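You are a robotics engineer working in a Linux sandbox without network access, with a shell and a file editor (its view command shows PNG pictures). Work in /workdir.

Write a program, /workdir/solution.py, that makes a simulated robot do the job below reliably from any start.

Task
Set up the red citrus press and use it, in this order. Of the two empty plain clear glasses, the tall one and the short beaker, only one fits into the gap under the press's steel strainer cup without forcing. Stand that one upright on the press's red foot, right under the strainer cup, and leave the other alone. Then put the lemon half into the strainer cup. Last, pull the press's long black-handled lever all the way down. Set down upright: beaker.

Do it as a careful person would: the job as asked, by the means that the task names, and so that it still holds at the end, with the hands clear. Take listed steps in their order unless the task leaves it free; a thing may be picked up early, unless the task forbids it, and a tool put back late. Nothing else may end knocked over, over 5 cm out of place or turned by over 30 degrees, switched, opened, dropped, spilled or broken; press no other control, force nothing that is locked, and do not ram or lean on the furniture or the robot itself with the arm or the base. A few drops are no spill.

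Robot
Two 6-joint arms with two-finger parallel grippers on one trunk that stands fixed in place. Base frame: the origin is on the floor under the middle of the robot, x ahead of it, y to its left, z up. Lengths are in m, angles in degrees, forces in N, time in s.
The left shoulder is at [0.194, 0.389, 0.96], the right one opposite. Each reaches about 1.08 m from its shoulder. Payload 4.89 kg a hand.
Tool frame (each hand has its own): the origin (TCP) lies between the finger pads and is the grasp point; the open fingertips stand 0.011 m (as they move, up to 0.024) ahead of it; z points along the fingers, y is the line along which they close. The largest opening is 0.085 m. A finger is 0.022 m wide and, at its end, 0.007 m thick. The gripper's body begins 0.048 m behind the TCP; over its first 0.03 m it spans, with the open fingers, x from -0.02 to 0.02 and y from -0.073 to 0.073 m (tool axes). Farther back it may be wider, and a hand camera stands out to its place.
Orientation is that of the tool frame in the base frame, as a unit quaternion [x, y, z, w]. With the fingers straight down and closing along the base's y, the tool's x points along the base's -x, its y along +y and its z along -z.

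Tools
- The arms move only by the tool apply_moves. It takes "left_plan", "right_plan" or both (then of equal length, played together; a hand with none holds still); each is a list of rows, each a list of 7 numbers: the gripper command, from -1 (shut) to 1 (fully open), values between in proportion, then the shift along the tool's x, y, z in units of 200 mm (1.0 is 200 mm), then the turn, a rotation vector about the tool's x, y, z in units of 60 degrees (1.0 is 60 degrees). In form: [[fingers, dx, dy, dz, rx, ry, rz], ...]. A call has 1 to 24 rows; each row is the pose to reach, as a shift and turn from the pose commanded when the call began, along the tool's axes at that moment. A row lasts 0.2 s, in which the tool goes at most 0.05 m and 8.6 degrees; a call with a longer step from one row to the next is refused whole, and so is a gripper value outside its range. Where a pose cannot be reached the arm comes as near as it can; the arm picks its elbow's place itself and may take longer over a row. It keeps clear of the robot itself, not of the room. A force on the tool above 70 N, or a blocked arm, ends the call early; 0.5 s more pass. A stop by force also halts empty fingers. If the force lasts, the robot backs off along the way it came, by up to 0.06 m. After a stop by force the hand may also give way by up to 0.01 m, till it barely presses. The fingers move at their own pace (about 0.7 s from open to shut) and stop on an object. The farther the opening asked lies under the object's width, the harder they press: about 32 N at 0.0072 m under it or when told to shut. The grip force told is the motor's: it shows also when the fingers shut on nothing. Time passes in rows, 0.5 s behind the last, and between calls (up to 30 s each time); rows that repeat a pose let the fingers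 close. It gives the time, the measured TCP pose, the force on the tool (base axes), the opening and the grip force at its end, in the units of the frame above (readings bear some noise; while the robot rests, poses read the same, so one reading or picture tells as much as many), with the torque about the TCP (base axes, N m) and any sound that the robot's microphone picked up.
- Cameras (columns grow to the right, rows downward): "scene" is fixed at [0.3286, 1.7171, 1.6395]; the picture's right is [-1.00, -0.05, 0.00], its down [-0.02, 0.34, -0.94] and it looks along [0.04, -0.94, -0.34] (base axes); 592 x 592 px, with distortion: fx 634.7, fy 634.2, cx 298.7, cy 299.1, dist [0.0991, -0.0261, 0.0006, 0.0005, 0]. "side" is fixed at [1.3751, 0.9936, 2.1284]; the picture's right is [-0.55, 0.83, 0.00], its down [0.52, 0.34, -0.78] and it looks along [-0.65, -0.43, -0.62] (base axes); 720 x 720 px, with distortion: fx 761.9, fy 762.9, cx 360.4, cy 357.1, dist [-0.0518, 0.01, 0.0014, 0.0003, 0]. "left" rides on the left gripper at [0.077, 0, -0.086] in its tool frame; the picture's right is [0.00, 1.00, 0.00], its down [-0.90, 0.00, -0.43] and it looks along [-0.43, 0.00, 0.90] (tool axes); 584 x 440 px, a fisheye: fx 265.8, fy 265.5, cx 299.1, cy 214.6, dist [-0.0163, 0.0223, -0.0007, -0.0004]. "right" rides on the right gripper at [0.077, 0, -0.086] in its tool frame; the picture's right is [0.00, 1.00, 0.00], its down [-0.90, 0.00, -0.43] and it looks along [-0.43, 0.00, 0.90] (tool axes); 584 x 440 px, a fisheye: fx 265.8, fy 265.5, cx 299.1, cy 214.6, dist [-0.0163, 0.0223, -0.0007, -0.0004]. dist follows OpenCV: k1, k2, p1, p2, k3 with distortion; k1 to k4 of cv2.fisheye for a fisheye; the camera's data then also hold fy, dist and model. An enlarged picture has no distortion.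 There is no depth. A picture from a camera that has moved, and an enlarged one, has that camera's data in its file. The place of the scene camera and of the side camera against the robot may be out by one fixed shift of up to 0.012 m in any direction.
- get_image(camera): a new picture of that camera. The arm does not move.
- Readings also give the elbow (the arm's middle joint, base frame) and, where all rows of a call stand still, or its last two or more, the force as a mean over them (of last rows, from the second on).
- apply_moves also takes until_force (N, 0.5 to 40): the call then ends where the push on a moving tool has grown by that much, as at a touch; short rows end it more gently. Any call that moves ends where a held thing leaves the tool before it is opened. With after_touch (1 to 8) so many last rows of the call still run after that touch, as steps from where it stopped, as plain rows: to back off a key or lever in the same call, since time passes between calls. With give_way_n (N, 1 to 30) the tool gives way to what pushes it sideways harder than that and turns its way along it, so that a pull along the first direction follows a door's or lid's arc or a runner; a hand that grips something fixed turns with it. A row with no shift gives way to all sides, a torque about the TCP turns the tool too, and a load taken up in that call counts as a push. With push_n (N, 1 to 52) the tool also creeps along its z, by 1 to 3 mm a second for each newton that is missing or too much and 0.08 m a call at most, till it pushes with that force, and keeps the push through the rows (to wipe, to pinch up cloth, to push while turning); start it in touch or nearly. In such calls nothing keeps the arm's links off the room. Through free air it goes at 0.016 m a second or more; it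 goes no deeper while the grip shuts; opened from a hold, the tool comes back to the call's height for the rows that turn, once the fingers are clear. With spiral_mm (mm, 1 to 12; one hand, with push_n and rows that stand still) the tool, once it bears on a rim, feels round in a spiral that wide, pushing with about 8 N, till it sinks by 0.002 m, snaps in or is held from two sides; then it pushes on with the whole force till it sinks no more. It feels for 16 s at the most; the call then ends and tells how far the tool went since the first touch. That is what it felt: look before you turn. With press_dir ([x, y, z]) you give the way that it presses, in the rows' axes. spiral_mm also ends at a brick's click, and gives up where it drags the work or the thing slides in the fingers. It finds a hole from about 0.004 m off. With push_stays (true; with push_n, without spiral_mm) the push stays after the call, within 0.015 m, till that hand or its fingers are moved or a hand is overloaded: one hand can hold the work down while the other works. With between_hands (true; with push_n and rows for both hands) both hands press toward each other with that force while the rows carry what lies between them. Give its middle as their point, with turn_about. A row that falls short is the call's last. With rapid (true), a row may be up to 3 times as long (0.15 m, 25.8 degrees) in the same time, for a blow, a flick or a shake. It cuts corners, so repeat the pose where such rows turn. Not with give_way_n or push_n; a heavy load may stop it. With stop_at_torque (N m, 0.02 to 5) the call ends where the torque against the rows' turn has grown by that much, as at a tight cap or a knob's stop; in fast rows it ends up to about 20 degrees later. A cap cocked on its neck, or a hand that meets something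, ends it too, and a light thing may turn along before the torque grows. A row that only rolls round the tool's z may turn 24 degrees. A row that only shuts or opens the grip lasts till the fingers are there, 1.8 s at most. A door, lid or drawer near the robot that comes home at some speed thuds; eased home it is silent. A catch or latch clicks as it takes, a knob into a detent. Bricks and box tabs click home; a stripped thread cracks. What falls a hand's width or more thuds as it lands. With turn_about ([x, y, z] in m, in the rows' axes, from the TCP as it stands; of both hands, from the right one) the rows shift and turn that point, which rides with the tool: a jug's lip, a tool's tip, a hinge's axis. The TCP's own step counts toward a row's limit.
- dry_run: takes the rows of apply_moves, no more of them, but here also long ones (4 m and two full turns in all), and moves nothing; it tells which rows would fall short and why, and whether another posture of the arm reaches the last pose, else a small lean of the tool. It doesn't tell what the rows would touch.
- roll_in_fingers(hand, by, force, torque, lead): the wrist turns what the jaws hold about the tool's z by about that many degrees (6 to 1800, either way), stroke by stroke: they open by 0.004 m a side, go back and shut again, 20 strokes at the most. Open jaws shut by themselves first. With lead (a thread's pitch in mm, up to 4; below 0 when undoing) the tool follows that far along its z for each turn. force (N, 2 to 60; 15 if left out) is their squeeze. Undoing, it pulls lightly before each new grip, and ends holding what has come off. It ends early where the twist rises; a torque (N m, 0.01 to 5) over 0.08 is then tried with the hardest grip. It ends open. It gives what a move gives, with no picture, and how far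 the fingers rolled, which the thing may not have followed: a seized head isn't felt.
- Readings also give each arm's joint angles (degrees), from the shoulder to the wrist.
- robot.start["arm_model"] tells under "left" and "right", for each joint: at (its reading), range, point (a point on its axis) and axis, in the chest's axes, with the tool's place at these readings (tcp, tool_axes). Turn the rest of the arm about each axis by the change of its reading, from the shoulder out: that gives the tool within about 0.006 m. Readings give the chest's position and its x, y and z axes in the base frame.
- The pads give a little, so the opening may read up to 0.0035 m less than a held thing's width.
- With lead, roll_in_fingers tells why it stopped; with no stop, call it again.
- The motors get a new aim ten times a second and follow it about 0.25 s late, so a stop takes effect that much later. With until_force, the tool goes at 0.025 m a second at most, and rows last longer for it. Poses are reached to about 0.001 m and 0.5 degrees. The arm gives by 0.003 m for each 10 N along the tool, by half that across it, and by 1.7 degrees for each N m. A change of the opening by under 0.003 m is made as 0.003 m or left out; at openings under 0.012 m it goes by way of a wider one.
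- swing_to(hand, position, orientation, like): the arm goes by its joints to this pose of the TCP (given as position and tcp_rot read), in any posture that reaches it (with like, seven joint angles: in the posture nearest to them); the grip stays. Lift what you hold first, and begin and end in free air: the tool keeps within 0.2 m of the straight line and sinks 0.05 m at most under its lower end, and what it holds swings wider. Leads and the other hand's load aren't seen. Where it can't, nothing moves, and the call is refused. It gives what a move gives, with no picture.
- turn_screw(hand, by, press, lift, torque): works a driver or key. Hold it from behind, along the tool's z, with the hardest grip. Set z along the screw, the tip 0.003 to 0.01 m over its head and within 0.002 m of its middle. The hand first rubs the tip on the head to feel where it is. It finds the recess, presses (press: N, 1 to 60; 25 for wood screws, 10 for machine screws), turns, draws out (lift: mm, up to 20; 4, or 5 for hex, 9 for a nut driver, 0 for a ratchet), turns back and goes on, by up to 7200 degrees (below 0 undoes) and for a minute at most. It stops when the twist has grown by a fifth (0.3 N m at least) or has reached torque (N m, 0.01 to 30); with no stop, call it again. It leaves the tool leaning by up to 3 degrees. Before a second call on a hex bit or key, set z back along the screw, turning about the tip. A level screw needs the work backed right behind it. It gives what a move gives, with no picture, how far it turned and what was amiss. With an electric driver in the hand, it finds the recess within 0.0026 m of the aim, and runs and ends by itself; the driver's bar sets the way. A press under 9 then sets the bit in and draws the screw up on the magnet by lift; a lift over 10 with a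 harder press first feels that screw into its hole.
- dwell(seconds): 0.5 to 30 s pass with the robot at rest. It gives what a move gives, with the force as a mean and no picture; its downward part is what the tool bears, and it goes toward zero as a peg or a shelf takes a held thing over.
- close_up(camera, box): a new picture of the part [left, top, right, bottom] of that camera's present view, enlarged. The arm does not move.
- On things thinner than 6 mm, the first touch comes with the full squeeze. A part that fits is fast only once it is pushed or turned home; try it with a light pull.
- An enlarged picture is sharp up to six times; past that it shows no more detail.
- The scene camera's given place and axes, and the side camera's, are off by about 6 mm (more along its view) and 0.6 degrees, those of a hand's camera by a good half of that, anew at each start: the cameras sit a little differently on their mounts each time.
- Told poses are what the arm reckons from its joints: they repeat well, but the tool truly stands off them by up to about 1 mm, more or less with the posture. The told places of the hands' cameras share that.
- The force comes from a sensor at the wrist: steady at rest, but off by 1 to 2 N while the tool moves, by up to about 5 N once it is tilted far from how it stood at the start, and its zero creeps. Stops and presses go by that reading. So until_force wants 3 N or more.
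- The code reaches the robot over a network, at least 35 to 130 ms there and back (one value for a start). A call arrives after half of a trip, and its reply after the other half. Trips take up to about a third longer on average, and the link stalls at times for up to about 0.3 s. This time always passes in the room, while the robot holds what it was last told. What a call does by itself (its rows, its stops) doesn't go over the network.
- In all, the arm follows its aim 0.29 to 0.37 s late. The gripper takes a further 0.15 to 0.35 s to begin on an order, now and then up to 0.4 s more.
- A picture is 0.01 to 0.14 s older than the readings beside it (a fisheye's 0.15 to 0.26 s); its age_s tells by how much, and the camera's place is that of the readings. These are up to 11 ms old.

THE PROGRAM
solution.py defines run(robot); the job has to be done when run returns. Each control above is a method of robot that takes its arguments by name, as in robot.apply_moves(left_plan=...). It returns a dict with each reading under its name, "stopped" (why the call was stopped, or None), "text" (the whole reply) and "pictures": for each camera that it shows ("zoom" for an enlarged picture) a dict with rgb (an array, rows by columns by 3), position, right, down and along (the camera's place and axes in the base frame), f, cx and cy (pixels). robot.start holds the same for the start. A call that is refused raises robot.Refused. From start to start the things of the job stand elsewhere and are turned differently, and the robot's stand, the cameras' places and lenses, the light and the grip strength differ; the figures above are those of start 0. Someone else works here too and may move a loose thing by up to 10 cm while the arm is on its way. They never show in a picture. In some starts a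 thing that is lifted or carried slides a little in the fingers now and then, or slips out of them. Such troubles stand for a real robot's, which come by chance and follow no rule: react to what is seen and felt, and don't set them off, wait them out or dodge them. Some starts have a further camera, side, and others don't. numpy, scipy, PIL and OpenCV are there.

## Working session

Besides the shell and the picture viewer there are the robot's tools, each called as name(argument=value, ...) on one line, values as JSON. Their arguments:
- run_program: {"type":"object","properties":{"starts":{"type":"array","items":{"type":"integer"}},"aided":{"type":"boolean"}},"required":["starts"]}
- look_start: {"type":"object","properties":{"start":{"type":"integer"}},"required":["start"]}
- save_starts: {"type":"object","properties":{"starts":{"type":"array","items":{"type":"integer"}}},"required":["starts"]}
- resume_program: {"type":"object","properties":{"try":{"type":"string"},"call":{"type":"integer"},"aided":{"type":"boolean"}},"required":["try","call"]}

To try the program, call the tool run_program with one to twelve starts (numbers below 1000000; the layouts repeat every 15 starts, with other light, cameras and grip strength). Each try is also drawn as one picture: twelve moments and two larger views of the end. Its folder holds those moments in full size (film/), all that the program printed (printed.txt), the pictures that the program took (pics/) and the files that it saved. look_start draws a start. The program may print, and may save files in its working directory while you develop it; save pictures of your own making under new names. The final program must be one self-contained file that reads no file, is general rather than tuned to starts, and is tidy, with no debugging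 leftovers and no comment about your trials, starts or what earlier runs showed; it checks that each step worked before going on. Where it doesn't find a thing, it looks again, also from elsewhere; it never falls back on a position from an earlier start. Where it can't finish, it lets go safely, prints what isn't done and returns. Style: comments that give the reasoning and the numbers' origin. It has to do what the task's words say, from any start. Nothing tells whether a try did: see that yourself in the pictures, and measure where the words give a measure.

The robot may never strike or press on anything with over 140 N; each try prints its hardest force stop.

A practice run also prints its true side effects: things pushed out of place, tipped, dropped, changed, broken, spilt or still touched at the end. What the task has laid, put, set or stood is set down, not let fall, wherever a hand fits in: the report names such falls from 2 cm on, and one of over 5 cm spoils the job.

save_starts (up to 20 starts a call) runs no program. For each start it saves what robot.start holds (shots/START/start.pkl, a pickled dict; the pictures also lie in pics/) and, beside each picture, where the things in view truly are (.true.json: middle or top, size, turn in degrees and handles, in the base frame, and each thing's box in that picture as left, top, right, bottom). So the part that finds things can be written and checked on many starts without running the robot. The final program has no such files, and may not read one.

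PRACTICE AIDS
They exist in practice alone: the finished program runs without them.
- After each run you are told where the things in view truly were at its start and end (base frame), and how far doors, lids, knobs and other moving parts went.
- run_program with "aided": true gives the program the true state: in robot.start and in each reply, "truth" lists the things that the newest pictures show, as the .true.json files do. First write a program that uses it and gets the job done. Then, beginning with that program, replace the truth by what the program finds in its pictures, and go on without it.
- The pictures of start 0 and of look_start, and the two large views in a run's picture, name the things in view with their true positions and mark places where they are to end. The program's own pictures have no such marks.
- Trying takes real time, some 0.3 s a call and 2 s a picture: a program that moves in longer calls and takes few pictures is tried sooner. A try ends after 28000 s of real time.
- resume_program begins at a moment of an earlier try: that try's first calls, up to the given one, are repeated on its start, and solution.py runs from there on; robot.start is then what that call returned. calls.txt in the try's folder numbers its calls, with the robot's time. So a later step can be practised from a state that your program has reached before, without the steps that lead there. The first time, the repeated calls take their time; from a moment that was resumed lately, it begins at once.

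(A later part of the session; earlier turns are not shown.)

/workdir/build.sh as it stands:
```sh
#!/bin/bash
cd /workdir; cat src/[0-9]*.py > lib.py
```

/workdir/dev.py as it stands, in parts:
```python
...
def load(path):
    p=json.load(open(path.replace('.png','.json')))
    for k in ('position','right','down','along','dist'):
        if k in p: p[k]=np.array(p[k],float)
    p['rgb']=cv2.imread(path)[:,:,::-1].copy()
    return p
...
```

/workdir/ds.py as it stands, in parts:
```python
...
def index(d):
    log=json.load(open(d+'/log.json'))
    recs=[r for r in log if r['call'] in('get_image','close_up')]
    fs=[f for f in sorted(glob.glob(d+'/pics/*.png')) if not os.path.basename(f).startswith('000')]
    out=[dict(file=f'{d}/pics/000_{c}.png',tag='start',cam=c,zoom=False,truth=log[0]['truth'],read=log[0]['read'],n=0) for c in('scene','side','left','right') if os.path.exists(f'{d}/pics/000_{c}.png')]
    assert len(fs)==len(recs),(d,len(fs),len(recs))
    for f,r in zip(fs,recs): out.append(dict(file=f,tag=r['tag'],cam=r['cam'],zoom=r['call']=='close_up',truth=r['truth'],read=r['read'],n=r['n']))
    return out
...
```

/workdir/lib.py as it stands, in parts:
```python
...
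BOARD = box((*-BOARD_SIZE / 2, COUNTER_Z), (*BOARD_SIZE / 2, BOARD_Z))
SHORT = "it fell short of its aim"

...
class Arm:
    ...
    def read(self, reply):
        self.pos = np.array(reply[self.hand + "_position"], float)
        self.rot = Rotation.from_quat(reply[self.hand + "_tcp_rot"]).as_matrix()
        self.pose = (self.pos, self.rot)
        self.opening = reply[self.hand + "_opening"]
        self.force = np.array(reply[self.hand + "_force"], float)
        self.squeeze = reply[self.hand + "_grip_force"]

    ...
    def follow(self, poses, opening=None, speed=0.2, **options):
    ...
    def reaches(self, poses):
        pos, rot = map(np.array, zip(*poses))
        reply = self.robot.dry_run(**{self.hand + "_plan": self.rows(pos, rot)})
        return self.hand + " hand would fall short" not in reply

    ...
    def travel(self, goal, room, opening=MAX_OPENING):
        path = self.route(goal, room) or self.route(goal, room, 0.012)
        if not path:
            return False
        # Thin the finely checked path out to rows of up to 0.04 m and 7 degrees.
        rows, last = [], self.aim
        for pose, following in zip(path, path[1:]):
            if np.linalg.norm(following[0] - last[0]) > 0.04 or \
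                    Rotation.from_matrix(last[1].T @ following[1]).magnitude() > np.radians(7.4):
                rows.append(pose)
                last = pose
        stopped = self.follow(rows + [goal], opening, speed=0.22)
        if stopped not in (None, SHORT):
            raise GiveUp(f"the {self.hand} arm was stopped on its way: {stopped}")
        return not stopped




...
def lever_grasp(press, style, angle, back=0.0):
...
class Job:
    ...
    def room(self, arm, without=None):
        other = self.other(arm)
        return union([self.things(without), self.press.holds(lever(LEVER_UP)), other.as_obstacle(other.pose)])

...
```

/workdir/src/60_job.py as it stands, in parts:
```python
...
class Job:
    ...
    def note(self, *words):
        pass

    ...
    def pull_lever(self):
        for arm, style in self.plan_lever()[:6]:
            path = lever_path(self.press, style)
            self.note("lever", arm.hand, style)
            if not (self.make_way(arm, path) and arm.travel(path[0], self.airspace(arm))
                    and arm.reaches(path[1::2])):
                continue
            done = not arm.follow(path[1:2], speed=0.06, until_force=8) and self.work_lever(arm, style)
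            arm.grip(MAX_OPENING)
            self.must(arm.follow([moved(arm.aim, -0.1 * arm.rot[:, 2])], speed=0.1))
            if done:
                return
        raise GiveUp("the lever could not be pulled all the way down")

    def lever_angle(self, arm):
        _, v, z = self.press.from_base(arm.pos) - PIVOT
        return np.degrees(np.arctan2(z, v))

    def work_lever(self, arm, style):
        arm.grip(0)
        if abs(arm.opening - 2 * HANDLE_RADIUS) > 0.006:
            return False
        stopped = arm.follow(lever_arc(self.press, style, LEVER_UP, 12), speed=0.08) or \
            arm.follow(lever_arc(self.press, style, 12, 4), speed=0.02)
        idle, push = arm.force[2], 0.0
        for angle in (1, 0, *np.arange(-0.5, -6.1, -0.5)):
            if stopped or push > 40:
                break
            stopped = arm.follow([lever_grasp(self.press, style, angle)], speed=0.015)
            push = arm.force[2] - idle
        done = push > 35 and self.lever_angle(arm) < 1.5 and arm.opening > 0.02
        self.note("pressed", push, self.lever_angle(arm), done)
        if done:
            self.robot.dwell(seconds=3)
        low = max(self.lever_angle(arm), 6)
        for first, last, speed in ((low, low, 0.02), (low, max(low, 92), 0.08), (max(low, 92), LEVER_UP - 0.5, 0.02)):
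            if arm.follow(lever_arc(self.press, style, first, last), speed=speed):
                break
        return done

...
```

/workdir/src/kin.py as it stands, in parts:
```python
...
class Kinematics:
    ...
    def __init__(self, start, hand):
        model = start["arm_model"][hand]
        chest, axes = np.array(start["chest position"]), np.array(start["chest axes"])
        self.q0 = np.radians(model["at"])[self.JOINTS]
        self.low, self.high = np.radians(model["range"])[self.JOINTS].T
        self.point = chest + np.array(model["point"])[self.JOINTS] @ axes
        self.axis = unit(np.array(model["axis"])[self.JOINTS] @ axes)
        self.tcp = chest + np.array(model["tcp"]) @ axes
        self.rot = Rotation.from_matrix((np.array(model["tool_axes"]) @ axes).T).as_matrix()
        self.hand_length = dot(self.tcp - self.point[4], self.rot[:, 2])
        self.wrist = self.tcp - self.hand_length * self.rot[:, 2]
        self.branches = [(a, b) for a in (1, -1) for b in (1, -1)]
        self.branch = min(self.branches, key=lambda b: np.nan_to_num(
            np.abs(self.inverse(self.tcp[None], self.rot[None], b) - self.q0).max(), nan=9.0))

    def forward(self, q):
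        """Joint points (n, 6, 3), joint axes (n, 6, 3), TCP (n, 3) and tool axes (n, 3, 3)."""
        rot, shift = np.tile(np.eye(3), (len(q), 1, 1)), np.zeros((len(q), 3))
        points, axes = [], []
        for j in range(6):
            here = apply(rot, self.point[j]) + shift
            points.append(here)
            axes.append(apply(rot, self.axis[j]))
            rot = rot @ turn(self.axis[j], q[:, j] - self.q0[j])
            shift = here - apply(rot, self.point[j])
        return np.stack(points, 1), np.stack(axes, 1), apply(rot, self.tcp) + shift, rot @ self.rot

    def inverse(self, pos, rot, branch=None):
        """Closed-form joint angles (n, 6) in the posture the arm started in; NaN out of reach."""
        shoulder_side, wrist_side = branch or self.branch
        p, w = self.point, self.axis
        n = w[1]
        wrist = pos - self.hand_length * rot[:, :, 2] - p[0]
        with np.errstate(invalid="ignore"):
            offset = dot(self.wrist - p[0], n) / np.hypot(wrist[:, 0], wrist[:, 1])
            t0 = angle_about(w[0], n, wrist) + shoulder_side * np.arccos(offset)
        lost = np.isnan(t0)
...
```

```bash
cd /workdir && python3 rep.py 024; grep -n "pressed" -B5 -A3 runs/024_start24/log.txt | cut -c1-260 | head -40
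```

```text
15(0) b:0.76/0.38 t:0.67/0.40,0.61/0.32 L:0.99,0.99,0.98,0.85 B:0.68,0.55,0.58 left(-15,60,1) 50N thuds 1
17(2) b:0.73/0.32 t:0.60/0.37,0.56/0.31 L:0.98,0.97,0.97,0.93 B:0.66,0.59,0.62 left(-15,0,1) 46N thuds 1
18(3) b:0.66/0.29 t:0.59/0.30,0.46/0.23 L:0.95,0.94,0.72,0.89 B:0.65,0.53,0.54 left(-15,0,1) 45N thuds 1
19(4) b:0.75/0.32 t:0.60/0.35,0.58/0.30,0.63/0.34 L:0.98,0.98,0.97,0.28,0.30,0.35,0.99,0.86,0.85 B:0.66,0.63,0.62 LOST left(0,-20,1) 44N thuds 1
21(6) b:0.81/0.40 t:0.69/0.43,0.40/0.30,0.67/0.39 L:0.98,0.97,0.94,0.94 B:0.60,0.57,0.61 right(0,-20,1) 44N thuds 1
23(8) b:0.76/0.32,0.76/0.32 t:0.36/0.35,0.65/0.36,0.32/0.30 L:0.98,0.98,0.96,0.95 B:0.53,0.54,0.55 right(0,-20,1) 46N thuds 1
24(9) b:0.76/0.41 t:0.66/0.43,0.67/0.36 L:0.99,0.94,0.74,0.84 B:0.69,0.61,0.61 right(0,0,1) right(0,-20,1) right(15,0,1) right(15,-20,1) right(30,0,1) right(30,-20,1) 10N 6N 7N 7N 6N 8N thuds 6
25(10) b:0.70/0.37 t:0.49/0.38,0.64/0.38 L:0.99,0.98,0.89,0.76 B:0.67,0.55,0.53 right(0,-20,1) 43N thuds 1
26(11) b:0.64/0.25,0.65/0.38 t:0.39/0.29,0.55/0.30,0.43/0.25 L:0.98,0.97,0.95,0.95 B:0.58,0.62,0.61 right(0,-20,1) 44N thuds 1
27(12) b:0.62/0.36 t:0.44/0.25,0.49/0.24 L:0.99,0.98,0.97,0.91 B:0.66,0.54,0.56 right(0,-20,1) 47N thuds 1
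28(13) b:0.70/0.41 t:0.64/0.39,0.62/0.38 L:0.97,0.97,0.94,0.81 B:0.57,0.59,0.58 right(0,-20,1) 41N thuds 1
52(7) b:0.68/0.31,0.76/0.23 t:0.56/0.40,0.67/0.33,0.54/0.42 L:0.98,0.95,0.97,0.88,0.76 B:0.72,0.71,0.57,0.56 right(0,0,1) 41N thuds 1
75-116 155.0 pull_lever/work_lever/follow r [0.6993, 0.1049, 1.1373] F [2.2, 3.3, 25.5] o 0.0269 19.8   ('juice', 0.7, -0.091, 0.955, 0) ('lemon', 0.695, -0.088, 1.091, 0) 0.5
76-117 155.9 pull_lever/work_lever/follow r [0.6992, 0.1048, 1.135] F [3.3, 3.6, 26.7] o 0.0269 19.3   ('juice', 0.7, -0.091, 0.955, 0) ('lemon', 0.695, -0.088, 1.091, 0) 0.1
77-118 156.9 pull_lever/work_lever/follow r [0.6992, 0.1047, 1.1346] F [3.1, 4.1, 32.1] o 0.0269 19.1   ('juice', 0.7, -0.091, 0.955, 0) ('lemon', 0.695, -0.088, 1.091, 0) -0.0
78-119 157.8 pull_lever/work_lever/follow r [0.6992, 0.1045, 1.1346] F [3.9, 4.7, 37.2] o 0.0269 19.7   ('juice', 0.7, -0.091, 0.955, 0) ('lemon', 0.695, -0.088, 1.091, 0) -0.0
79-120 159.2 pull_lever/work_lever/follow r [0.6992, 0.1043, 1.1371] F [-2.8, -1.0, 9.3] o 0.0271 20.0 stopped in row 1 (right hand): the held thing left the tool; the commanded pose is now the measured one  ('juice', 0.7, -0.091, 0.955, 0) ('lemon', 0.695, -0
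80:   # pressed 9.7 0.422 False
81-121 161.4 pull_lever/work_lever/follow r [0.6995, 0.1031, 1.1606] F [-6.4, -0.7, -1.4] o 0.0265 19.6   ('juice', 0.7, -0.091, 0.955, 0) ('lemon', 0.695, -0.088, 1.092, 0) 5.2
82-122 167.0 pull_lever/work_lever/follow r [0.6997, -0.0567, 1.3909] F [-5.4, -1.2, -0.2] o 0.0265 19.3   ('juice', 0.7, -0.091, 0.955, 0) ('lemon', 0.695, -0.088, 1.092, 0) 64.3
83-123 169.9 pull_lever/work_lever/follow r [0.6997, -0.187, 1.4188] F [-7.1, -1.9, -1.8] o 0.0265 19.6   ('juice', 0.7, -0.091, 0.955, 0) ('lemon', 0.695, -0.088, 1.092, 0) 91.4
--
98-138 203.0 pull_lever/work_lever/follow r [0.7018, 0.1038, 1.1348] F [7.0, 0.4, 23.8] o 0.0265 19.8   ('juice', 0.7, -0.091, 0.955, 0) ('lemon', 0.695, -0.088, 1.091, 0) -0.0
99-139 203.9 pull_lever/work_lever/follow r [0.7019, 0.1037, 1.1348] F [7.8, 1.1, 28.2] o 0.0265 19.7   ('juice', 0.7, -0.091, 0.955, 0) ('lemon', 0.695, -0.088, 1.091, 0) -0.0
100-140 204.9 pull_lever/work_lever/follow r [0.702, 0.1036, 1.1347] F [7.9, 3.5, 34.3] o 0.0269 19.4   ('juice', 0.7, -0.091, 0.955, 0) ('lemon', 0.695, -0.088, 1.091, 0) -0.0
101-141 205.8 pull_lever/work_lever/follow r [0.702, 0.1035, 1.1347] F [9.9, 2.9, 40.2] o 0.0269 19.8   ('juice', 0.7, -0.091, 0.955, 0) ('lemon', 0.695, -0.088, 1.091, 0) -0.0
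102-142 207.0 pull_lever/work_lever/follow r [0.7021, 0.1034, 1.1381] F [-2.5, -3.5, 6.9] o 0.0271 19.9 stopped in row 1 (right hand): the held thing left the tool; the commanded pose is now the measured one  ('juice', 0.7, -0.091, 0.955, 0) ('lemon', 0.695, -
103:   # pressed 6.2 0.624 False
104-143 209.1 pull_lever/work_lever/follow r [0.7021, 0.1026, 1.1611] F [2.2, -3.0, -0.5] o 0.0265 20.0   ('juice', 0.7, -0.091, 0.955, 0) ('lemon', 0.695, -0.088, 1.092, 0) 5.3
105-144 214.7 pull_lever/work_lever/follow r [0.7018, -0.0561, 1.3907] F [0.3, -2.2, -4.6] o 0.0265 19.9   ('juice', 0.7, -0.091, 0.955, 0) ('lemon', 0.695, -0.088, 1.092, 0) 64.2
106-145 217.7 pull_lever/work_lever/follow r [0.7017, -0.1861, 1.4192] F [-1.7, -1.5, -10.4] o 0.0265 19.2   ('juice', 0.7, -0.091, 0.955, 0) ('lemon', 0.695, -0.088, 1.092, 0) 91.3
--
120-159 250.2 pull_lever/work_lever/follow r [0.7005, 0.1049, 1.1348] F [5.4, 6.1, 19.0] o 0.0265 20.3   ('juice', 0.7, -0.091, 0.955, 0) ('lemon', 0.695, -0.088, 1.091, 0) 0.0
121-160 251.2 pull_lever/work_lever/follow r [0.7005, 0.1049, 1.1346] F [6.0, 6.2, 22.5] o 0.0265 19.8   ('juice', 0.7, -0.091, 0.955, 0) ('lemon', 0.695, -0.088, 1.091, 0) -0.0
122-161 252.1 pull_lever/work_lever/follow r [0.7005, 0.1048, 1.1346] F [7.4, 7.4, 28.5] o 0.0269 19.8   ('juice', 0.7, -0.091, 0.955, 0) ('lemon', 0.695, -0.088, 1.091, 0) -0.0
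123-162 253.1 pull_lever/work_lever/follow r [0.7004, 0.1046, 1.1346] F [8.0, 7.6, 32.1] o 0.0269 20.1   ('juice', 0.7, -0.091, 0.955, 0) ('lemon', 0.695, -0.088, 1.091, 0) -0.0
124-163 254.7 pull_lever/work_lever/follow r [0.7006, 0.1046, 1.1377] F [0.5, 2.0, 7.4] o 0.0271 19.8 stopped in row 1 (right hand): the held thing left the tool; the commanded pose is now the measured one  ('juice', 0.7, -0.091, 0.955, 0) ('lemon', 0.695, -0.
125:   # pressed 6.7 0.542 False
126-164 256.8 pull_lever/work_lever/follow r [0.7007, 0.1029, 1.1601] F [0.6, 1.9, 0.6] o 0.0265 19.6   ('juice', 0.7, -0.091, 0.955, 0) ('lemon', 0.695, -0.088, 1.092, 0) 5.1
127-165 262.4 pull_lever/work_lever/follow r [0.7007, -0.0573, 1.3909] F [-2.3, -1.4, -2.8] o 0.0265 20.0   ('juice', 0.7, -0.091, 0.955, 0) ('lemon', 0.695, -0.088, 1.092, 0) 64.5
128-166 265.4 pull_lever/work_lever/follow r [0.7007, -0.1878, 1.419] F [-3.0, -1.6, -6.3] o 0.0265 20.2   ('juice', 0.7, -0.091, 0.955, 0) ('lemon', 0.695, -0.088, 1.092, 0) 91.6
--
143-181 298.5 pull_lever/work_lever/follow r [0.7007, 0.1042, 1.1345] F [5.9, 3.4, 21.1] o 0.0265 20.1   ('juice', 0.7, -0.091, 0.955, 0) ('lemon', 0.695, -0.088, 1.091, 0) -0.0
144-182 299.5 pull_lever/work_lever/follow r [0.7008, 0.1041, 1.1344] F [7.1, 4.2, 26.6] o 0.0269 20.1   ('juice', 0.7, -0.091, 0.955, 0) ('lemon', 0.695, -0.088, 1.091, 0) -0.0
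145-183 300.5 pull_lever/work_lever/follow r [0.7008, 0.104, 1.1344] F [7.5, 4.1, 30.3] o 0.0269 19.9   ('juice', 0.7, -0.091, 0.955, 0) ('lemon', 0.695, -0.088, 1.091, 0) -0.0
146-184 301.4 pull_lever/work_lever/follow r [0.7008, 0.1039, 1.1344] F [9.1, 5.7, 36.1] o 0.0269 19.6   ('juice', 0.7, -0.091, 0.955, 0) ('lemon', 0.695, -0.088, 1.091, 0) -0.0
147-185 303.0 pull_lever/work_lever/follow r [0.7009, 0.1037, 1.1379] F [1.2, 0.2, 7.8] o 0.0271 20.0 stopped in row 1 (right hand): the held thing left the tool; the commanded pose is now the measured one  ('juice', 0.7, -0.091, 0.955, 0) ('lemon', 0.695, -0.
148:   # pressed 6.6 0.584 False
149-186 305.1 pull_lever/work_lever/follow r [0.7007, 0.1029, 1.1607] F [-0.9, -2.3, 0.4] o 0.0265 20.1   ('juice', 0.7, -0.091, 0.955, 0) ('lemon', 0.695, -0.088, 1.092, 0) 5.3
150-187 310.7 pull_lever/work_lever/follow r [0.7008, -0.057, 1.3909] F [-3.5, -0.4, -2.2] o 0.0265 19.4   ('juice', 0.7, -0.091, 0.955, 0) ('lemon', 0.695, -0.088, 1.092, 0) 64.4
151-188 313.7 pull_lever/work_lever/follow r [0.7008, -0.187, 1.419] F [-3.0, -2.2, -2.8] o 0.0265 19.4   ('juice', 0.7, -0.091, 0.955, 0) ('lemon', 0.695, -0.088, 1.092, 0) 91.4
--
```

```bash
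cd /workdir && python3 - <<'E'
import json,glob,numpy as np
for d in sorted(glob.glob('runs/02[124]_*')):
    L=[r for r in json.load(open(d+'/log.json')) if 'work_lever' in r['tag'] and r['call']=='apply_moves']
    if not L: continue
    h='left' if L[0]['read']['left_grip_force']>5 else 'right'
    seq=[]; idle=None
    for r in L:
        a=r['truth']['press lever']['now']; f=r['read'][h+'_force'][2]
        if 3<a<5 and not seq: idle=f
        if a<3: seq.append(f"{a:.1f}/{f-idle:.0f}/{(r['read'][h+'_position'][2]-1.135)*1e3:.1f}")
        elif seq: break
    print(d[5:],L[0]['read'][h+'_grip_force'],*seq[-8:])
E
```

```text
021_start1 37.9 0.7/21/4.7 0.6/24/4.3 0.5/28/3.8 0.3/29/2.6 0.1/29/1.8 -0.0/33/1.3 -0.0/35/1.1 -0.0/40/1.1
021_start10 23.6 0.6/24/3.3 0.6/26/2.9 0.5/28/2.4 0.4/32/1.9 0.2/32/1.0 -0.0/34/-0.2 -0.0/35/-0.2 2.1/1/10.7
021_start11 34.5 0.8/19/3.9 0.7/22/3.0 0.6/24/2.5 0.6/26/2.3 0.5/29/2.0 0.2/30/0.4 0.0/31/-0.2 -0.0/35/-0.4
021_start2 40.7 0.7/21/4.9 0.6/25/4.5 0.5/28/4.1 0.3/31/2.9 0.2/32/2.1 -0.0/34/1.2 -0.0/39/1.2 -0.0/44/1.2
021_start3 25.5 0.8/20/3.4 0.6/24/2.6 0.5/28/2.1 0.4/30/1.6 0.2/30/0.3 -0.0/33/-0.5 -0.0/37/-0.5 -0.0/43/-0.5
021_start4 27.8 0.7/20/3.7 0.6/24/3.2 0.4/27/2.7 0.2/28/1.4 -0.0/30/0.3 -0.0/35/0.3 -0.0/38/0.3 -0.0/42/0.3
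021_start5 25.6 0.6/24/3.6 0.5/27/3.2 0.3/28/1.6 0.1/29/0.9 -0.0/32/0.5 -0.0/35/0.5 -0.0/38/0.5 2.0/2/10.5
021_start6 21.0 0.8/19/3.5 0.7/22/2.8 0.6/24/2.4 0.6/26/2.3 0.5/30/1.8 0.2/31/0.7 0.0/32/-0.5 -0.0/35/-0.5
021_start8 42.7 0.7/21/4.1 0.6/24/3.7 0.5/26/3.1 0.4/28/2.6 0.2/30/1.7 -0.0/33/0.8 -0.0/36/0.8 -0.0/38/0.8
021_start9 24.7 0.6/25/3.6 0.5/27/3.0 0.3/28/1.7 -0.0/30/0.3 -0.0/33/0.3 -0.0/37/0.3 -0.0/40/0.3 -0.0/44/0.3
022_start20 43.9 0.9/16/4.3 0.8/20/3.7 0.6/25/3.0 0.4/28/1.7 0.1/28/0.5 -0.0/32/-0.2 -0.0/37/-0.2 -0.0/43/-0.2
024_start15 36.3 1.4/8/7.1 0.8/19/4.1 0.6/24/3.1 0.3/30/1.0 -0.0/33/-0.4 -0.0/39/-0.9 -0.0/50/-1.1
024_start17 43.3 1.1/14/5.3 0.8/19/4.1 0.7/23/3.4 0.6/27/2.5 0.4/31/1.7 0.0/33/0.0 -0.0/38/-0.2 -0.0/46/-0.2
024_start18 34.6 1.0/14/4.8 0.8/18/3.8 0.7/22/3.0 0.5/28/2.1 0.2/30/1.0 -0.0/34/-0.4 -0.0/40/-0.5 -0.0/45/-0.5
024_start19 33.6 1.1/14/5.7 1.0/16/4.8 0.8/20/3.7 0.6/24/3.2 0.4/28/2.0 -0.0/32/-0.1 -0.0/36/-0.1 -0.0/44/-0.1
024_start21 31.9 0.9/18/5.6 0.8/21/4.8 0.6/25/4.3 0.5/30/3.5 0.3/32/2.4 -0.0/33/1.3 -0.0/38/1.2 -0.0/44/1.2
024_start23 31.9 0.9/18/3.0 0.7/21/2.2 0.6/25/1.6 0.5/29/1.1 0.2/32/-0.4 -0.0/34/-1.4 -0.0/39/-1.4 -0.0/46/-1.4
024_start24 19.5 1.0/15/4.6 0.8/18/4.0 0.7/23/3.0 0.5/26/2.3 0.1/27/0.0 -0.0/32/-0.4 -0.0/38/-0.4 0.4/10/2.1
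024_start25 29.1 0.9/18/5.3 0.7/22/4.6 0.7/24/4.2 0.5/29/3.4 0.4/32/3.0 0.1/35/1.5 -0.0/38/0.9 -0.0/43/0.9
024_start26 35.6 0.9/16/3.9 0.8/19/3.2 0.6/23/2.3 0.5/27/2.1 0.2/30/0.3 -0.0/33/-0.9 -0.0/37/-0.9 -0.0/44/-0.9
024_start27 35.5 0.8/19/4.0 0.7/22/3.2 0.5/26/2.8 0.4/30/2.0 0.0/31/0.2 -0.0/36/0.0 -0.0/40/-0.1 -0.0/47/-0.1
024_start28 26.0 1.0/17/4.4 0.8/20/3.5 0.7/23/3.0 0.5/26/2.2 0.1/28/-0.1 -0.0/31/-0.4 -0.0/36/-0.4 -0.0/41/-0.5
024_start52 36.8 0.9/17/4.4 0.8/20/3.9 0.6/23/2.7 0.2/24/0.9 -0.0/27/-0.1 -0.0/32/-0.1 -0.0/36/-0.1 -0.0/41/-0.1
```

```bash
cd /workdir && python3 - <<'E'
p='src/60_job.py'; s=open(p).read()
old=s[s.index("        idle, push = arm.force[2], 0.0"):s.index("        if done:\n            self.robot.dwell(seconds=3)")]
new='''        idle, push, lowest = arm.force[2], 0.0, self.lever_angle(arm)
        for angle in (1, 0, *np.arange(-0.5, -6.1, -0.5)):
            stopped = stopped or arm.follow([lever_grasp(self.press, style, angle)], speed=0.015)
            gained = lowest - self.lever_angle(arm)
            push, lowest = max(push, arm.force[2] - idle), lowest - max(gained, 0)
            if stopped or push > 42 or (push > 30 and gained < 0.03):
                break
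        done = push > 25 and lowest < 1.5 and arm.opening > 0.02
        self.note("pressed", push, lowest, done)
'''
s=s.replace(old,new); open(p,'w').write(s)
E
./build.sh; grep -n "carry stopped" -B8 -A22 runs/024_start19/log.txt | cut -c1-230
```

```text
45-81 89.7 bring/move/follow l [0.8235, 0.3867, 1.0021] F [0.5, 0.5, 0.9] o 0.0804 0.1   ('juice', 0.7, 0.01, 0.955, 0) ('lemon', 0.821, 0.374, 0.94, 0) 100.0
46-   # spot lemon half [0.82   0.3716 0.922 ] 0.967
47-85 94.4 bring/move/follow l [0.8186, 0.3716, 0.9467] F [0.0, 0.0, 0.7] o 0.0804 0.1   ('juice', 0.7, 0.01, 0.955, 0) ('lemon', 0.821, 0.374, 0.94, 0) 100.0
48-86 96.8 bring/move/take/grip/follow l [0.8188, 0.3716, 0.9471] F [0.0, -0.1, 0.8] o 0.052 30.2   ('juice', 0.7, 0.01, 0.955, 0) ('lemon', 0.82, 0.374, 0.94, 0) 100.0
49-   # lemon grip 33.1 0.046 0.052 30.2
50-87 98.4 bring/move/carry/follow l [0.8181, 0.3713, 0.9748] F [0.7, 0.5, -0.4] o 0.052 30.0   ('juice', 0.7, 0.01, 0.955, 0) ('lemon', 0.819, 0.374, 0.968, 0) 100.0
51-88 101.3 bring/move/carry/follow l [0.6991, 0.1598, 0.9748] F [0.6, 0.8, 0.4] o 0.046 0.0 stopped in row 11 (left hand): the held thing left the tool; the commanded pose is now the measured one  ('juice', 0.7, 0.01, 0.955, 0) (
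52-90 104.0 bring/move/carry/follow l [0.6991, 0.1597, 0.9748] F [0.5, 0.7, 0.2] o 0.046 0.0   ('juice', 0.7, 0.01, 0.955, 0) ('lemon', 0.732, 0.22, 0.918, 0) 100.0
53:   # carry stopped stopped in row 11 (left hand): the held thing left the tool; the commanded pose is now the measured one 0.046 0.0
54-91 105.6 bring/move/carry/escape/grip/follow l [0.6991, 0.1597, 0.9748] F [0.6, 0.7, 0.3] o 0.08 0.1   ('juice', 0.7, 0.01, 0.955, 0) ('lemon', 0.732, 0.22, 0.918, 0) 100.0
55-92 109.0 bring/move/carry/escape/follow l [0.7034, 0.1736, 1.11] F [0.4, 0.4, -0.4] o 0.08 0.0   ('juice', 0.7, 0.01, 0.955, 0) ('lemon', 0.732, 0.22, 0.918, 0) 100.0
56-93 111.0 bring/move/check/look/travel/follow l [0.6872, 0.0455, 1.2395] F [0.9, 0.0, -0.6] o 0.0848 0.0   ('juice', 0.7, 0.01, 0.955, 0) ('lemon', 0.732, 0.22, 0.918, 0) 100.0
57-   # spot lemon half [0.6834 0.0149 1.075 ] 0.279
58-97 114.3 bring/move/check/look/travel/follow l [0.7062, 0.0468, 1.2393] F [-0.5, -0.3, 0.4] o 0.0848 0.0   ('juice', 0.7, 0.01, 0.955, 0) ('lemon', 0.732, 0.22, 0.918, 0) 100.0
59-   # spot lemon half [0.7044 0.0237 1.075 ] 0.298
60-101 118.8 bring/move/check/look/travel/follow l [0.6676, 0.0292, 1.2393] F [0.5, -0.7, -0.2] o 0.0848 0.0   ('juice', 0.7, 0.01, 0.955, 0) ('lemon', 0.732, 0.22, 0.918, 0) 100.0
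61-   # spot lemon half [ 0.69  -0.007  1.075] 0.353
62-105 122.8 bring/survey/look/travel/follow l [0.6562, 0.2306, 1.3746] F [-0.4, -0.2, -0.3] o 0.0848 0.0   ('juice', 0.7, 0.01, 0.955, 0) ('lemon', 0.732, 0.22, 0.918, 0) 100.0
63-   # board [0.2141 0.4219 0.    ] 2.952 0.87
64-   # rim tall glass [ 0.6002 -0.2198  0.9   ] -0.0 other -0.0 single 0.637
65-   # hint [0.7338 0.2183 0.9   ] 0.974
66-   # spot lemon half [0.7338 0.2173 0.9   ] 0.988
67-117 130.2 bring/survey/look/travel/follow l [0.7511, 0.2712, 1.2685] F [-0.2, -0.5, 0.1] o 0.0848 0.0   ('juice', 0.7, 0.01, 0.955, 0) ('lemon', 0.732, 0.22, 0.918, 0) 100.0
68-   # board [0.2141 0.4219 0.    ] 2.952 0.797
69-   # rim tall glass [1.1237 0.3986 0.9   ] 0.633 other 0.339 single 0.68
70-   # plan lemon half -130 -130 4 [0.7    0.0103 1.075 ]
71-126 137.6 bring/move/travel/follow l [0.7436, 0.2292, 1.1095] F [0.1, 0.5, 0.9] o 0.08 0.0   ('juice', 0.7, 0.01, 0.955, 0) ('lemon', 0.732, 0.22, 0.918, 0) 100.0
72-128 140.0 bring/move/follow l [0.7436, 0.229, 0.9793] F [0.2, 1.0, 0.9] o 0.08 0.0   ('juice', 0.7, 0.01, 0.955, 0) ('lemon', 0.732, 0.22, 0.918, 0) 100.0
73-   # spot lemon half [0.7317 0.2178 0.9   ] 0.856
74-132 144.7 bring/move/follow l [0.7315, 0.2174, 0.9244] F [-0.1, 0.2, 0.7] o 0.08 0.1   ('juice', 0.7, 0.01, 0.955, 0) ('lemon', 0.732, 0.22, 0.918, 0) 100.0
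75-133 147.2 bring/move/take/grip/follow l [0.7315, 0.2175, 0.9246] F [0.0, 0.2, 0.7] o 0.052 30.7   ('juice', 0.7, 0.01, 0.955, 0) ('lemon', 0.733, 0.219, 0.918, 0) 100.0
```

```bash
cd /workdir && cp -r src old/src_ctx5 && rm -f src/kin.py src/world.py && cat > src/00_head.py <<'E'
"""Set up the citrus press and use it: beaker under the strainer, lemon half into it, lever down.

1. The press is found by its red paint and then measured with a hand camera from several sides.
2. The glasses are found by their rims, the lemon half by its yellow outline. Each thing is seen once
   more from close by before the fingers go round it, as someone may have moved it, and again after
   it has been set down.
3. The space round the press is tight, so each move is first tried on a model of the arm and the bar.
4. The lever is led along its arc until the hand feels the end stop. It has a return spring and no
   catch, so it is led back up rather than left to fly up.

Lengths are in m and forces in N. Angles are in degrees, except that joint angles and yaws are in
radians. A pose is a pair: the TCP's position, and the tool's axes as the columns of a matrix.
"""
import itertools
from collections import namedtuple

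import cv2
import numpy as np
from scipy.optimize import least_squares
from scipy.spatial.transform import Rotation

UP = np.array([0.0, 0.0, 1.0])
FLAT = np.array([1.0, 1.0, 0.0])


class GiveUp(Exception):
    """The job can't be carried on safely."""
E
cat > src/10_kin.py <<'E'


# ---------------------------------------------------------------------------------------------------
# Geometry
# ---------------------------------------------------------------------------------------------------

def unit(v):
    v = np.asarray(v, float)
    return v / np.linalg.norm(v, axis=-1, keepdims=True)


def dot(a, b):
    return np.sum(a * b, axis=-1)


def apply(rot, v):
    return np.einsum("...ij,...j->...i", rot, v)


def turn(axis, radians):
    """The rotation matrix (or a stack of them) about a unit axis."""
    return Rotation.from_rotvec(np.asarray(axis) * np.asarray(radians)[..., None]).as_matrix()


def angle_about(axis, a, b):
    """The angle, in radians, that turns a into b about the axis."""
    return np.arctan2(dot(axis, np.cross(a, b)), dot(a, b) - dot(a, axis) * dot(b, axis))


def angle_between(rot_a, rot_b):
    return np.degrees(Rotation.from_matrix(rot_a.T @ rot_b).magnitude())


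def level(heading):
    """The level unit vector with this heading."""
    return np.array([np.cos(np.radians(heading)), np.sin(np.radians(heading)), 0.0])


def tool_rot(heading, dip):
    """Tool axes with the fingers pointing down by dip, closing level, and the camera on the lower side."""
    y = level(heading + 90)
    z = np.cos(np.radians(dip)) * level(heading) - np.sin(np.radians(dip)) * UP
    return np.stack([np.cross(y, z), y, z], 1)


def moved(pose, shift):
    return pose[0] + shift, pose[1]


def subdivide(poses, step, degrees):
    """Positions and tool axes along straight lines between the poses, the first one included."""
    pos, rot = [poses[0][0]], [poses[0][1]]
    for (p0, r0), (p1, r1) in zip(poses, poses[1:]):
        count = int(np.ceil(max(np.linalg.norm(p1 - p0) / step, angle_between(r0, r1) / degrees, 1)))
        part = np.arange(1, count + 1)[:, None] / count
        pos.extend(p0 + part * (p1 - p0))
        rot.extend(r0 @ Rotation.from_rotvec(part * Rotation.from_matrix(r0.T @ r1).as_rotvec()).as_matrix())
    return np.array(pos), np.array(rot)


def grid(middle, half, step):
    """A level array of points round a middle; rows run along x, columns along y."""
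    x, y = (np.arange(-round(h / step), round(h / step) + 1) * step for h in np.broadcast_to(half, 2))
    return np.asarray(middle, float) + np.stack(np.broadcast_arrays(x[:, None], y[None], 0.0), -1)


def corners(middle, half, height):
    return middle + np.array(list(itertools.product((-half, half), (-half, half), (0, height))))


class Frame:
    """The axes of a thing that stands level, with their origin on the floor."""

    def __init__(self, x, y, yaw):
        self.yaw, self.origin, self.rot = yaw, np.array([x, y, 0.0]), turn(UP, yaw)

    def to_base(self, p):
        return self.origin + np.asarray(p) @ self.rot.T

    def from_base(self, p):
        return (np.asarray(p) - self.origin) @ self.rot

    def holds(self, shape):
        """A shape that is given in this frame, as one in the base frame."""
        return lambda p: shape(self.from_base(p))


# A shape is a function that tells how far points lie outside it (below zero: inside).

def box(low, high):
    middle, half = (np.array(low) + high) / 2, (np.array(high) - low) / 2

    def distance(p):
        d = np.abs(p - middle) - half
        return np.linalg.norm(np.maximum(d, 0), axis=-1) + np.minimum(d.max(-1), 0)
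    return distance


def post(x, y, radius, low, high):
    def distance(p):
        a = np.hypot(p[..., 0] - x, p[..., 1] - y) - radius
        b = np.abs(p[..., 2] - (low + high) / 2) - (high - low) / 2
        return np.hypot(np.maximum(a, 0), np.maximum(b, 0)) + np.minimum(np.maximum(a, b), 0)
    return distance


def rod(a, b, radius):
    a, b = np.array(a, float), np.array(b, float)

    def distance(p):
        along = np.clip(dot(p - a, b - a) / dot(b - a, b - a), 0, 1)
        return np.linalg.norm(p - a - along[..., None] * (b - a), axis=-1) - radius
    return distance


def union(shapes):
    return lambda p: np.minimum.reduce([shape(p) for shape in shapes])
E
cat > src/20_world.py <<'E'


# ---------------------------------------------------------------------------------------------------
# Sizes of the press, the things and the bar, measured in calibrated pictures to about 1 mm
# ---------------------------------------------------------------------------------------------------
# The press's frame has its origin under the strainer's middle, x along the lever's pivot and y
# from the column toward the strainer. Where that frame lies is always found by camera.

COUNTER_Z, FOOT_Z, SPOUT_Z, GRID_Z, CUP_RIM_Z = 0.900, 0.912, 1.022, 1.075, 1.085
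CUP_RADIUS = 0.047
FOOT_LOW, FOOT_HIGH = np.array([-0.070, -0.125]), np.array([0.070, 0.070])
SCREWS = np.array([[x, y, FOOT_Z + 0.001] for x in (-0.056, 0.056) for y in (0.056, -0.112)])
PIVOT = np.array([0.0, -0.090, 1.135])
LEVER_UP = 100.0  # above level; all the way down it lies level
LEVER_LENGTH, HANDLE_RADIUS = 0.32, 0.013  # the black handle is its last 0.1 m

# The gap between foot and spout is 0.11 m: it takes the beaker, but not the tall glass.
BEAKER, TALL_GLASS, LEMON = "beaker", "tall glass", "lemon half"
RADIUS = {BEAKER: 0.033, TALL_GLASS: 0.033, LEMON: 0.029}
HEIGHT = {BEAKER: 0.085, TALL_GLASS: 0.150, LEMON: 0.036}
LEMON_DOME = 0.033  # its height without the nipple
BOARD_SIZE, BOARD_Z = np.array([0.28, 0.18]), 0.922  # the cutting board
BOARD = box((*-BOARD_SIZE / 2, 0), (*BOARD_SIZE / 2, BOARD_Z))


def strainer(p):
    """The cup, cut to a funnel below (0.68 and 0.73: sine and cosine of its 43 degree slope), and the spout."""
    cup = post(0, 0, CUP_RADIUS, 1.037, CUP_RIM_Z)(p)
    funnel = (np.hypot(p[..., 0], p[..., 1]) - 0.006) * 0.68 - (p[..., 2] - 1.037) * 0.73
    return np.minimum(np.maximum(cup, funnel), post(0, 0, 0.006, SPOUT_Z, 1.04)(p))


def lever_axes(angle):
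    """The way along the lever, and the way its handle goes when it is pulled."""
    c, s = np.cos(np.radians(angle)), np.sin(np.radians(angle))
    return np.array([0, c, s]), np.array([0, s, -c])


def raised_lever(p):
    """The bar, and the half ball on it that comes down over the lemon."""
    along, ahead = lever_axes(LEVER_UP)
    from_mouth = p - (PIVOT + 0.09 * along + 0.045 * ahead)
    dome = np.maximum(np.linalg.norm(from_mouth, axis=-1) - 0.043, dot(from_mouth, ahead))
    return np.minimum(rod(PIVOT, PIVOT + LEVER_LENGTH * along, HANDLE_RADIUS)(p), dome)


# What the arms keep out of, in the press's frame: the press itself, and the bar's own bottles and
# tools, which line the counter beyond it.
FIXTURES = {
    "counter": box((-0.115, -0.225, 0.0), (2.0, 0.545, COUNTER_Z)),
    "foot": box((*FOOT_LOW, 0.89), (*FOOT_HIGH, FOOT_Z)),
    "column": box((-0.02, -0.105, COUNTER_Z), (0.02, -0.074, 1.152)),
    "bracket": box((-0.011, -0.075, 1.055), (0.011, -0.04, 1.08)),
    "strainer": strainer,
    "syrup": post(0.165, -0.03, 0.046, COUNTER_Z, 1.065),
    "pump": rod((0.165, -0.03, 1.098), (0.165, 0.06, 1.096), 0.018),
    "bottles": box((0.25, -0.225, COUNTER_Z), (2.0, 0.035, 1.17)),
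    "mat": box((0.35, -0.06, COUNTER_Z), (2.0, 0.24, 0.92)),
    "shakers": box((0.5, -0.06, COUNTER_Z), (2.0, 0.24, 1.1)),
}
# A loose thing may stand anywhere on the counter, so free travel stays above the tallest of them.
CLUTTER = box((-0.115, -0.225, 0.0), (2.0, 0.545, COUNTER_Z + HEIGHT[TALL_GLASS] + 0.01))
E
cat > src/30_arm.py <<'E'


# ---------------------------------------------------------------------------------------------------
# The arms
# ---------------------------------------------------------------------------------------------------

MAX_OPENING = 0.085
CAMERA, CAMERA_TILT = np.array([0.077, 0.0, -0.086]), 25.5  # the hand camera, as the robot's data give it
TRUNK = union([box((-0.1, -0.56, 0.7), (0.19, 0.56, 0.8)), post(0, 0, 0.09, 0.8, 1.6)])  # shoulder beam and mast
SHORT = "it fell short of its aim"


def hand_spheres(opening):
    """The gripper as rows of x, y, z and radius in the tool frame, from its description and from pictures."""
    half = opening / 2
    tip = 0.024 - 0.013 * (opening / MAX_OPENING) ** 2  # the fingers swing forward as they shut
    fingers = [(x, side * (half + 0.006), tip - back, 0.006)
               for side in (1, -1) for x in (-0.005, 0.005) for back in (0.006, 0.02, 0.034)]
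    links = [(x, side * y, z, 0.01) for side in (1, -1) for x in (-0.009, 0.009)
             for y, z in ((half + 0.022, tip - 0.048), (half / 2 + 0.041, tip - 0.075), (0.06, -0.088))]
    palm = [(0, y, -0.064, 0.018) for y in (-0.02, 0, 0.02)]
    body = [(0, 0, z, 0.039) for z in (-0.12, -0.15, -0.18, -0.21, -0.24, -0.265)]
    plug = [(-0.055, y, z, 0.001) for y in (-0.016, 0, 0.016) for z in (-0.085, -0.096, -0.108, -0.12)]
    camera = [(x, y, z, 0.001) for y in (-0.013, 0.013)
              for x, z in ((0.088, -0.081), (0.066, -0.091), (0.099, -0.103), (0.076, -0.114))]
    return np.array(fingers + links + palm + body + plug + camera)


class Kinematics:
    """An arm with an upright first axis, three parallel axes and a two-axis wrist, from robot.start."""
    JOINTS = [0, 1, 3, 4, 5, 6]  # the third of the seven readings is always zero

    def __init__(self, start, hand):
        model = start["arm_model"][hand]
        chest, axes = np.array(start["chest position"]), np.array(start["chest axes"])
        self.q0 = np.radians(model["at"])[self.JOINTS]
        self.low, self.high = np.radians(model["range"])[self.JOINTS].T
        self.point = chest + np.array(model["point"])[self.JOINTS] @ axes
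        self.axis = unit(np.array(model["axis"])[self.JOINTS] @ axes)
        self.tcp = chest + np.array(model["tcp"]) @ axes
        self.rot = Rotation.from_matrix((np.array(model["tool_axes"]) @ axes).T).as_matrix()
        self.hand_length = dot(self.tcp - self.point[4], self.rot[:, 2])
        self.wrist = self.tcp - self.hand_length * self.rot[:, 2]
        # The arm keeps the posture it is in: the one whose solution gives back its present angles.
        self.posture = min(itertools.product((1, -1), repeat=2), key=lambda posture: np.nan_to_num(
            np.abs(self.inverse(self.tcp[None], self.rot[None], posture) - self.q0).max(), nan=np.inf))

    def forward(self, q):
        """Joint points (n, 6, 3), joint axes (n, 6, 3), TCP (n, 3) and tool axes (n, 3, 3)."""
        rot, shift = np.tile(np.eye(3), (len(q), 1, 1)), np.zeros((len(q), 3))
        points, axes = [], []
        for j in range(6):
            points.append(apply(rot, self.point[j]) + shift)
            axes.append(apply(rot, self.axis[j]))
            rot = rot @ turn(self.axis[j], q[:, j] - self.q0[j])
            shift = points[-1] - apply(rot, self.point[j])
        return np.stack(points, 1), np.stack(axes, 1), apply(rot, self.tcp) + shift, rot @ self.rot

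    def inverse(self, pos, rot, posture=None):
        """Joint angles (n, 6) in closed form, worked out as changes t0 to t5 from q0; NaN out of reach."""
        shoulder_side, wrist_side = posture or self.posture
        p, w, normal = self.point, self.axis, self.axis[1]

        # The first joint turns the arm's plane until the wrist lies at its fixed offset from it.
        wrist = pos - self.hand_length * rot[:, :, 2] - p[0]
        with np.errstate(invalid="ignore"):
            offset = dot(self.wrist - p[0], normal) / np.hypot(wrist[:, 0], wrist[:, 1])
            t0 = angle_about(w[0], normal, wrist) + shoulder_side * np.arccos(offset)
        back = turn(w[0], -np.nan_to_num(t0))
        wrist, rot = apply(back, wrist) + p[0], back @ rot

        # The fifth axis lies in that plane and square to the fingers, which settles the wrist.
        link = wrist_side * unit(np.cross(normal, rot[:, :, 2]) + 1e-9)
        pitch = angle_about(normal, w[4], link)
        pitched = turn(normal, pitch) @ self.rot
        t4 = angle_about(link, pitched[:, :, 2], rot[:, :, 2])
        bent = turn(link, t4) @ pitched
        t5 = angle_about(rot[:, :, 2], bent[:, :, 0], rot[:, :, 0]) * np.sign(dot(w[5], self.rot[:, 2]))

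        # Upper arm and forearm span the rest, by the law of cosines.
        reach = wrist - dot(self.wrist - p[4], w[4]) * link - p[1]
        upper, fore, reach = (v - dot(v, normal)[..., None] * normal for v in (p[2] - p[1], p[3] - p[2], reach))
        a, b = np.linalg.norm(upper), np.linalg.norm(fore)
        cosine = (dot(reach, reach) - a * a - b * b) / (2 * a * b)
        bend = angle_about(normal, upper, fore)
        t2 = np.sign(bend) * np.arccos(np.clip(cosine, -1, 1)) - bend
        t1 = angle_about(normal, upper + apply(turn(normal, t2), fore), reach)

        q = self.q0 + np.stack([t0, t1, t2 * np.sign(dot(w[2], normal)),
                                (pitch - t1 - t2) * np.sign(dot(w[3], normal)), t4, t5], 1)
        middle = (self.low + self.high) / 2
        q = middle + (q - middle + np.pi) % (2 * np.pi) - np.pi
        q[np.isnan(t0) | (np.abs(cosine) > 1)] = np.nan
        return q


class Arm:
    """One arm: its last readings, its moves, and how much room a move would leave."""

    def __init__(self, robot, hand):
        self.robot, self.hand = robot, hand
        self.kin = Kinematics(robot.start, hand)
        self.read(robot.start)
        # Rows count from the commanded pose, which under load is not the measured one.
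        self.aim, self.asked = self.pose, MAX_OPENING

    def read(self, reply):
        self.pos = np.array(reply[self.hand + "_position"], float)
        self.rot = Rotation.from_quat(reply[self.hand + "_tcp_rot"]).as_matrix()
        self.pose = (self.pos, self.rot)
        self.force = np.array(reply[self.hand + "_force"], float)
        self.opening, self.squeeze = reply[self.hand + "_opening"], reply[self.hand + "_grip_force"]

    def plan_for(self, pos, rot):
        """Poses in the base frame as the plan argument of apply_moves or dry_run."""
        p0, r0 = self.aim
        rows = np.column_stack([np.full(len(pos), 2 * self.asked / MAX_OPENING - 1), (pos - p0) @ r0 / 0.2,
                                Rotation.from_matrix(r0.T @ rot).as_rotvec(degrees=True) / 60])
        return {self.hand + "_plan": rows.round(5).tolist()}

    def follow(self, poses, opening=None, speed=0.2, **options):
        """Go through the poses on straight lines. Returns why the arm stopped early, or None."""
        if opening is not None:
            self.asked = float(np.clip(opening, 0, MAX_OPENING))
        # A row lasts 0.2 s and may turn 8.6 degrees; a call has 24 rows at most.
        pos, rot = subdivide([self.aim, *poses], 0.2 * speed, min(7.5, 80 * speed))
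        for first in range(1, len(pos), 24):
            p, r = pos[first:first + 24], rot[first:first + 24]
            reply = self.robot.apply_moves(**self.plan_for(p, r), **options)
            self.read(reply)
            # Being well off the aim means falling short, unless a load bends the arm that far.
            astray = np.linalg.norm(self.pos - p[-1]) > 0.008 or angle_between(self.rot, r[-1]) > 3.5
            short = any("out of reach" in key for key in reply) or (astray and np.linalg.norm(self.force) < 10)
            stopped = reply["stopped"] or (SHORT if short else None)
            self.aim = self.pose if stopped else (p[-1], r[-1])
            if stopped:
                return stopped
        return None

    def grip(self, opening):
        self.follow([self.aim], opening)

    def reaches(self, poses):
        """Whether the robot itself agrees that it can go through these poses."""
        reply = self.robot.dry_run(**self.plan_for(*map(np.array, zip(*poses))))
        return self.hand + " hand would fall short" not in reply

    def joints(self, pose):
        return self.kin.inverse(pose[0][None], pose[1][None])[0]

    def spheres(self, q):
        """Centres (n, 25, 3) and radii along the links: the first 6 make the upper arm, the last 8 the wrist."""
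        points, axes, _, _ = self.kin.forward(q)
        _, shoulder, elbow, fourth, fifth, _ = points.swapaxes(0, 1)
        upper_end = elbow + dot(shoulder - elbow, axes[:, 1])[:, None] * axes[:, 1]
        wrist = fifth + dot(self.kin.wrist - self.kin.point[4], self.kin.axis[4]) * axes[:, 4]
        links = [(shoulder, upper_end, 0.06, 6), (upper_end, elbow, 0.062, 2), (elbow, fourth, 0.047, 9),
                 (fourth + 0.15 * (fourth - fifth), fifth, 0.044, 4), (fifth + 0.2 * (fifth - wrist), wrist, 0.044, 4)]
        centres = [a[:, None] + np.linspace(0, 1, count)[:, None] * (b - a)[:, None] for a, b, _, count in links]
        return np.concatenate(centres, 1), np.concatenate([[radius] * count for _, _, radius, count in links])

    def as_obstacle(self, pose):
        """This arm at a pose, as a shape for the other arm to avoid; three balls enclose the hand."""
        centres, radii = self.spheres(self.joints(pose)[None])
        hand = pose[0] - np.outer([0.04, 0.1, 0.18], pose[1][:, 2])
        centres, radii = np.concatenate([centres[0], hand]), np.concatenate([radii, [0.085, 0.1, 0.05]])
        return lambda p: (np.linalg.norm(p[..., None, :] - centres, axis=-1) - radii).min(-1)

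    def slack(self, pos, rot, room, opening=MAX_OPENING, held=None, joined=True):
        """For each pose, the gap that is left to the room, to the robot itself and to the joints' limits."""
        q = self.kin.inverse(pos, rot)
        impossible = np.isnan(q).any(1)
        if joined:  # along a path no joint may jump
            impossible[1:] |= np.abs(np.diff(q, axis=0)).max(1) > 0.5
        q[impossible] = self.kin.q0
        hand = hand_spheres(opening) if held is None else np.concatenate([hand_spheres(opening), held])
        hand_centres = pos[:, None] + hand[:, :3] @ rot.transpose(0, 2, 1)
        centres, radii = self.spheres(q)
        # The links are modelled more roughly than the hand, so they get 0.012 m extra.
        to_room = np.minimum((room(hand_centres) - hand[:, 3]).min(1), (room(centres) - radii).min(1) - 0.012)

        # Hand and wrist stay 0.02 m off the robot, or its own guard would bend the path.
        base = self.kin.point[0]
        own = union([rod(centres[:, :1], centres[:, 5:6], 0.06), rod(base + 0.02 * UP, base - 0.16 * UP, 0.07), TRUNK])
        outer, outer_radii = np.concatenate([hand_centres, centres[:, -8:]], 1), np.concatenate([hand[:, 3], radii[-8:]])
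        to_robot = (own(outer) - outer_radii).min(1) - 0.02

        # Besides the joints' ends, a straight elbow and a straight wrist (both singular) are limits, and so
        # is a wrist folded past 145 degrees, where the hand meets the forearm. 4 degrees are kept in hand;
        # each further one counts as 0.003 m.
        elbow, fold = np.degrees(q[:, 2]), np.degrees(np.abs(q[:, 4]))
        to_ends = np.degrees(np.minimum(q - self.kin.low, self.kin.high - q).min(1))
        to_limits = (np.minimum.reduce([to_ends, elbow - 11.5, fold - 17, 145 - fold]) - 4) * 0.003
        return np.where(impossible, -1.0, np.minimum.reduce([to_room, to_robot, to_limits]))

    def clearance(self, poses, room, opening=MAX_OPENING, held=None):
        """The least slack on straight lines through the poses."""
        return self.slack(*subdivide(poses, 0.02, 6), room, opening, held).min()

    def route(self, goal, room, wanted):
        """Closely spaced poses to the goal, straight in joint angles or by way of one detour; else None."""
        q0, q1 = self.joints(self.aim), self.joints(goal)
        if np.isnan([q0, q1]).any():
            return None
        ends = np.array([self.aim[0], goal[0]])
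        end_slack = self.slack(ends, np.array([self.aim[1], goal[1]]), room, joined=False)

        def leg(a, b):
            count = int(np.degrees(np.abs(b - a).max()) / 2.5) + 2
            _, _, pos, rot = self.kin.forward(a + np.linspace(0, 1, count)[:, None] * (b - a))
            # An end may have less slack than is wanted; the demand then grows with the distance from it.
            eased = (end_slack - 0.002 + 0.15 * np.linalg.norm(pos[:, None] - ends, axis=-1)).min(1)
            return list(zip(pos, rot))[1:] if (self.slack(pos, rot, room) >= np.minimum(eased, wanted)).all() else None

        direct = leg(q0, q1)
        if direct:
            return direct
        # Detours are scattered ever wider round the straight line; the shortest one that is free is taken.
        rng = np.random.default_rng(0)
        spread = np.repeat([0.15, 0.3, 0.5, 0.8], 150)[:, None]
        vias = q0 + rng.uniform(0.1, 0.9, spread.shape) * (q1 - q0) + spread * rng.normal(size=(len(spread), 6))
        vias = vias[np.argsort(np.linalg.norm(vias - q0, axis=1) + np.linalg.norm(vias - q1, axis=1))]
        _, _, pos, rot = self.kin.forward(vias)
        same_posture = np.abs(self.kin.inverse(pos, rot) - vias).max(1) < 0.02
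        for via in vias[same_posture & (self.slack(pos, rot, room, joined=False) > wanted)]:
            first = leg(q0, via)
            second = first and leg(via, q1)
            if second:
                return first + second
        return None

    def travel(self, goal, room, opening=MAX_OPENING):
        """Go to a pose through free air. Returns whether the arm got there."""
        path = self.route(goal, room, 0.025) or self.route(goal, room, 0.012)
        if not path:
            return False
        # The finely checked path is thinned out to steps that just fit into one row each.
        rows = [self.aim]
        for pose, following in zip(path, path[1:]):
            if np.linalg.norm(following[0] - rows[-1][0]) > 0.04 or angle_between(rows[-1][1], following[1]) > 7.4:
                rows.append(pose)
        stopped = self.follow(rows[1:] + [goal], opening, speed=0.22)
        if stopped not in (None, SHORT):
            raise GiveUp(f"the {self.hand} arm was stopped on its way: {stopped}")
        return not stopped
E
```

```text
(no output)
```

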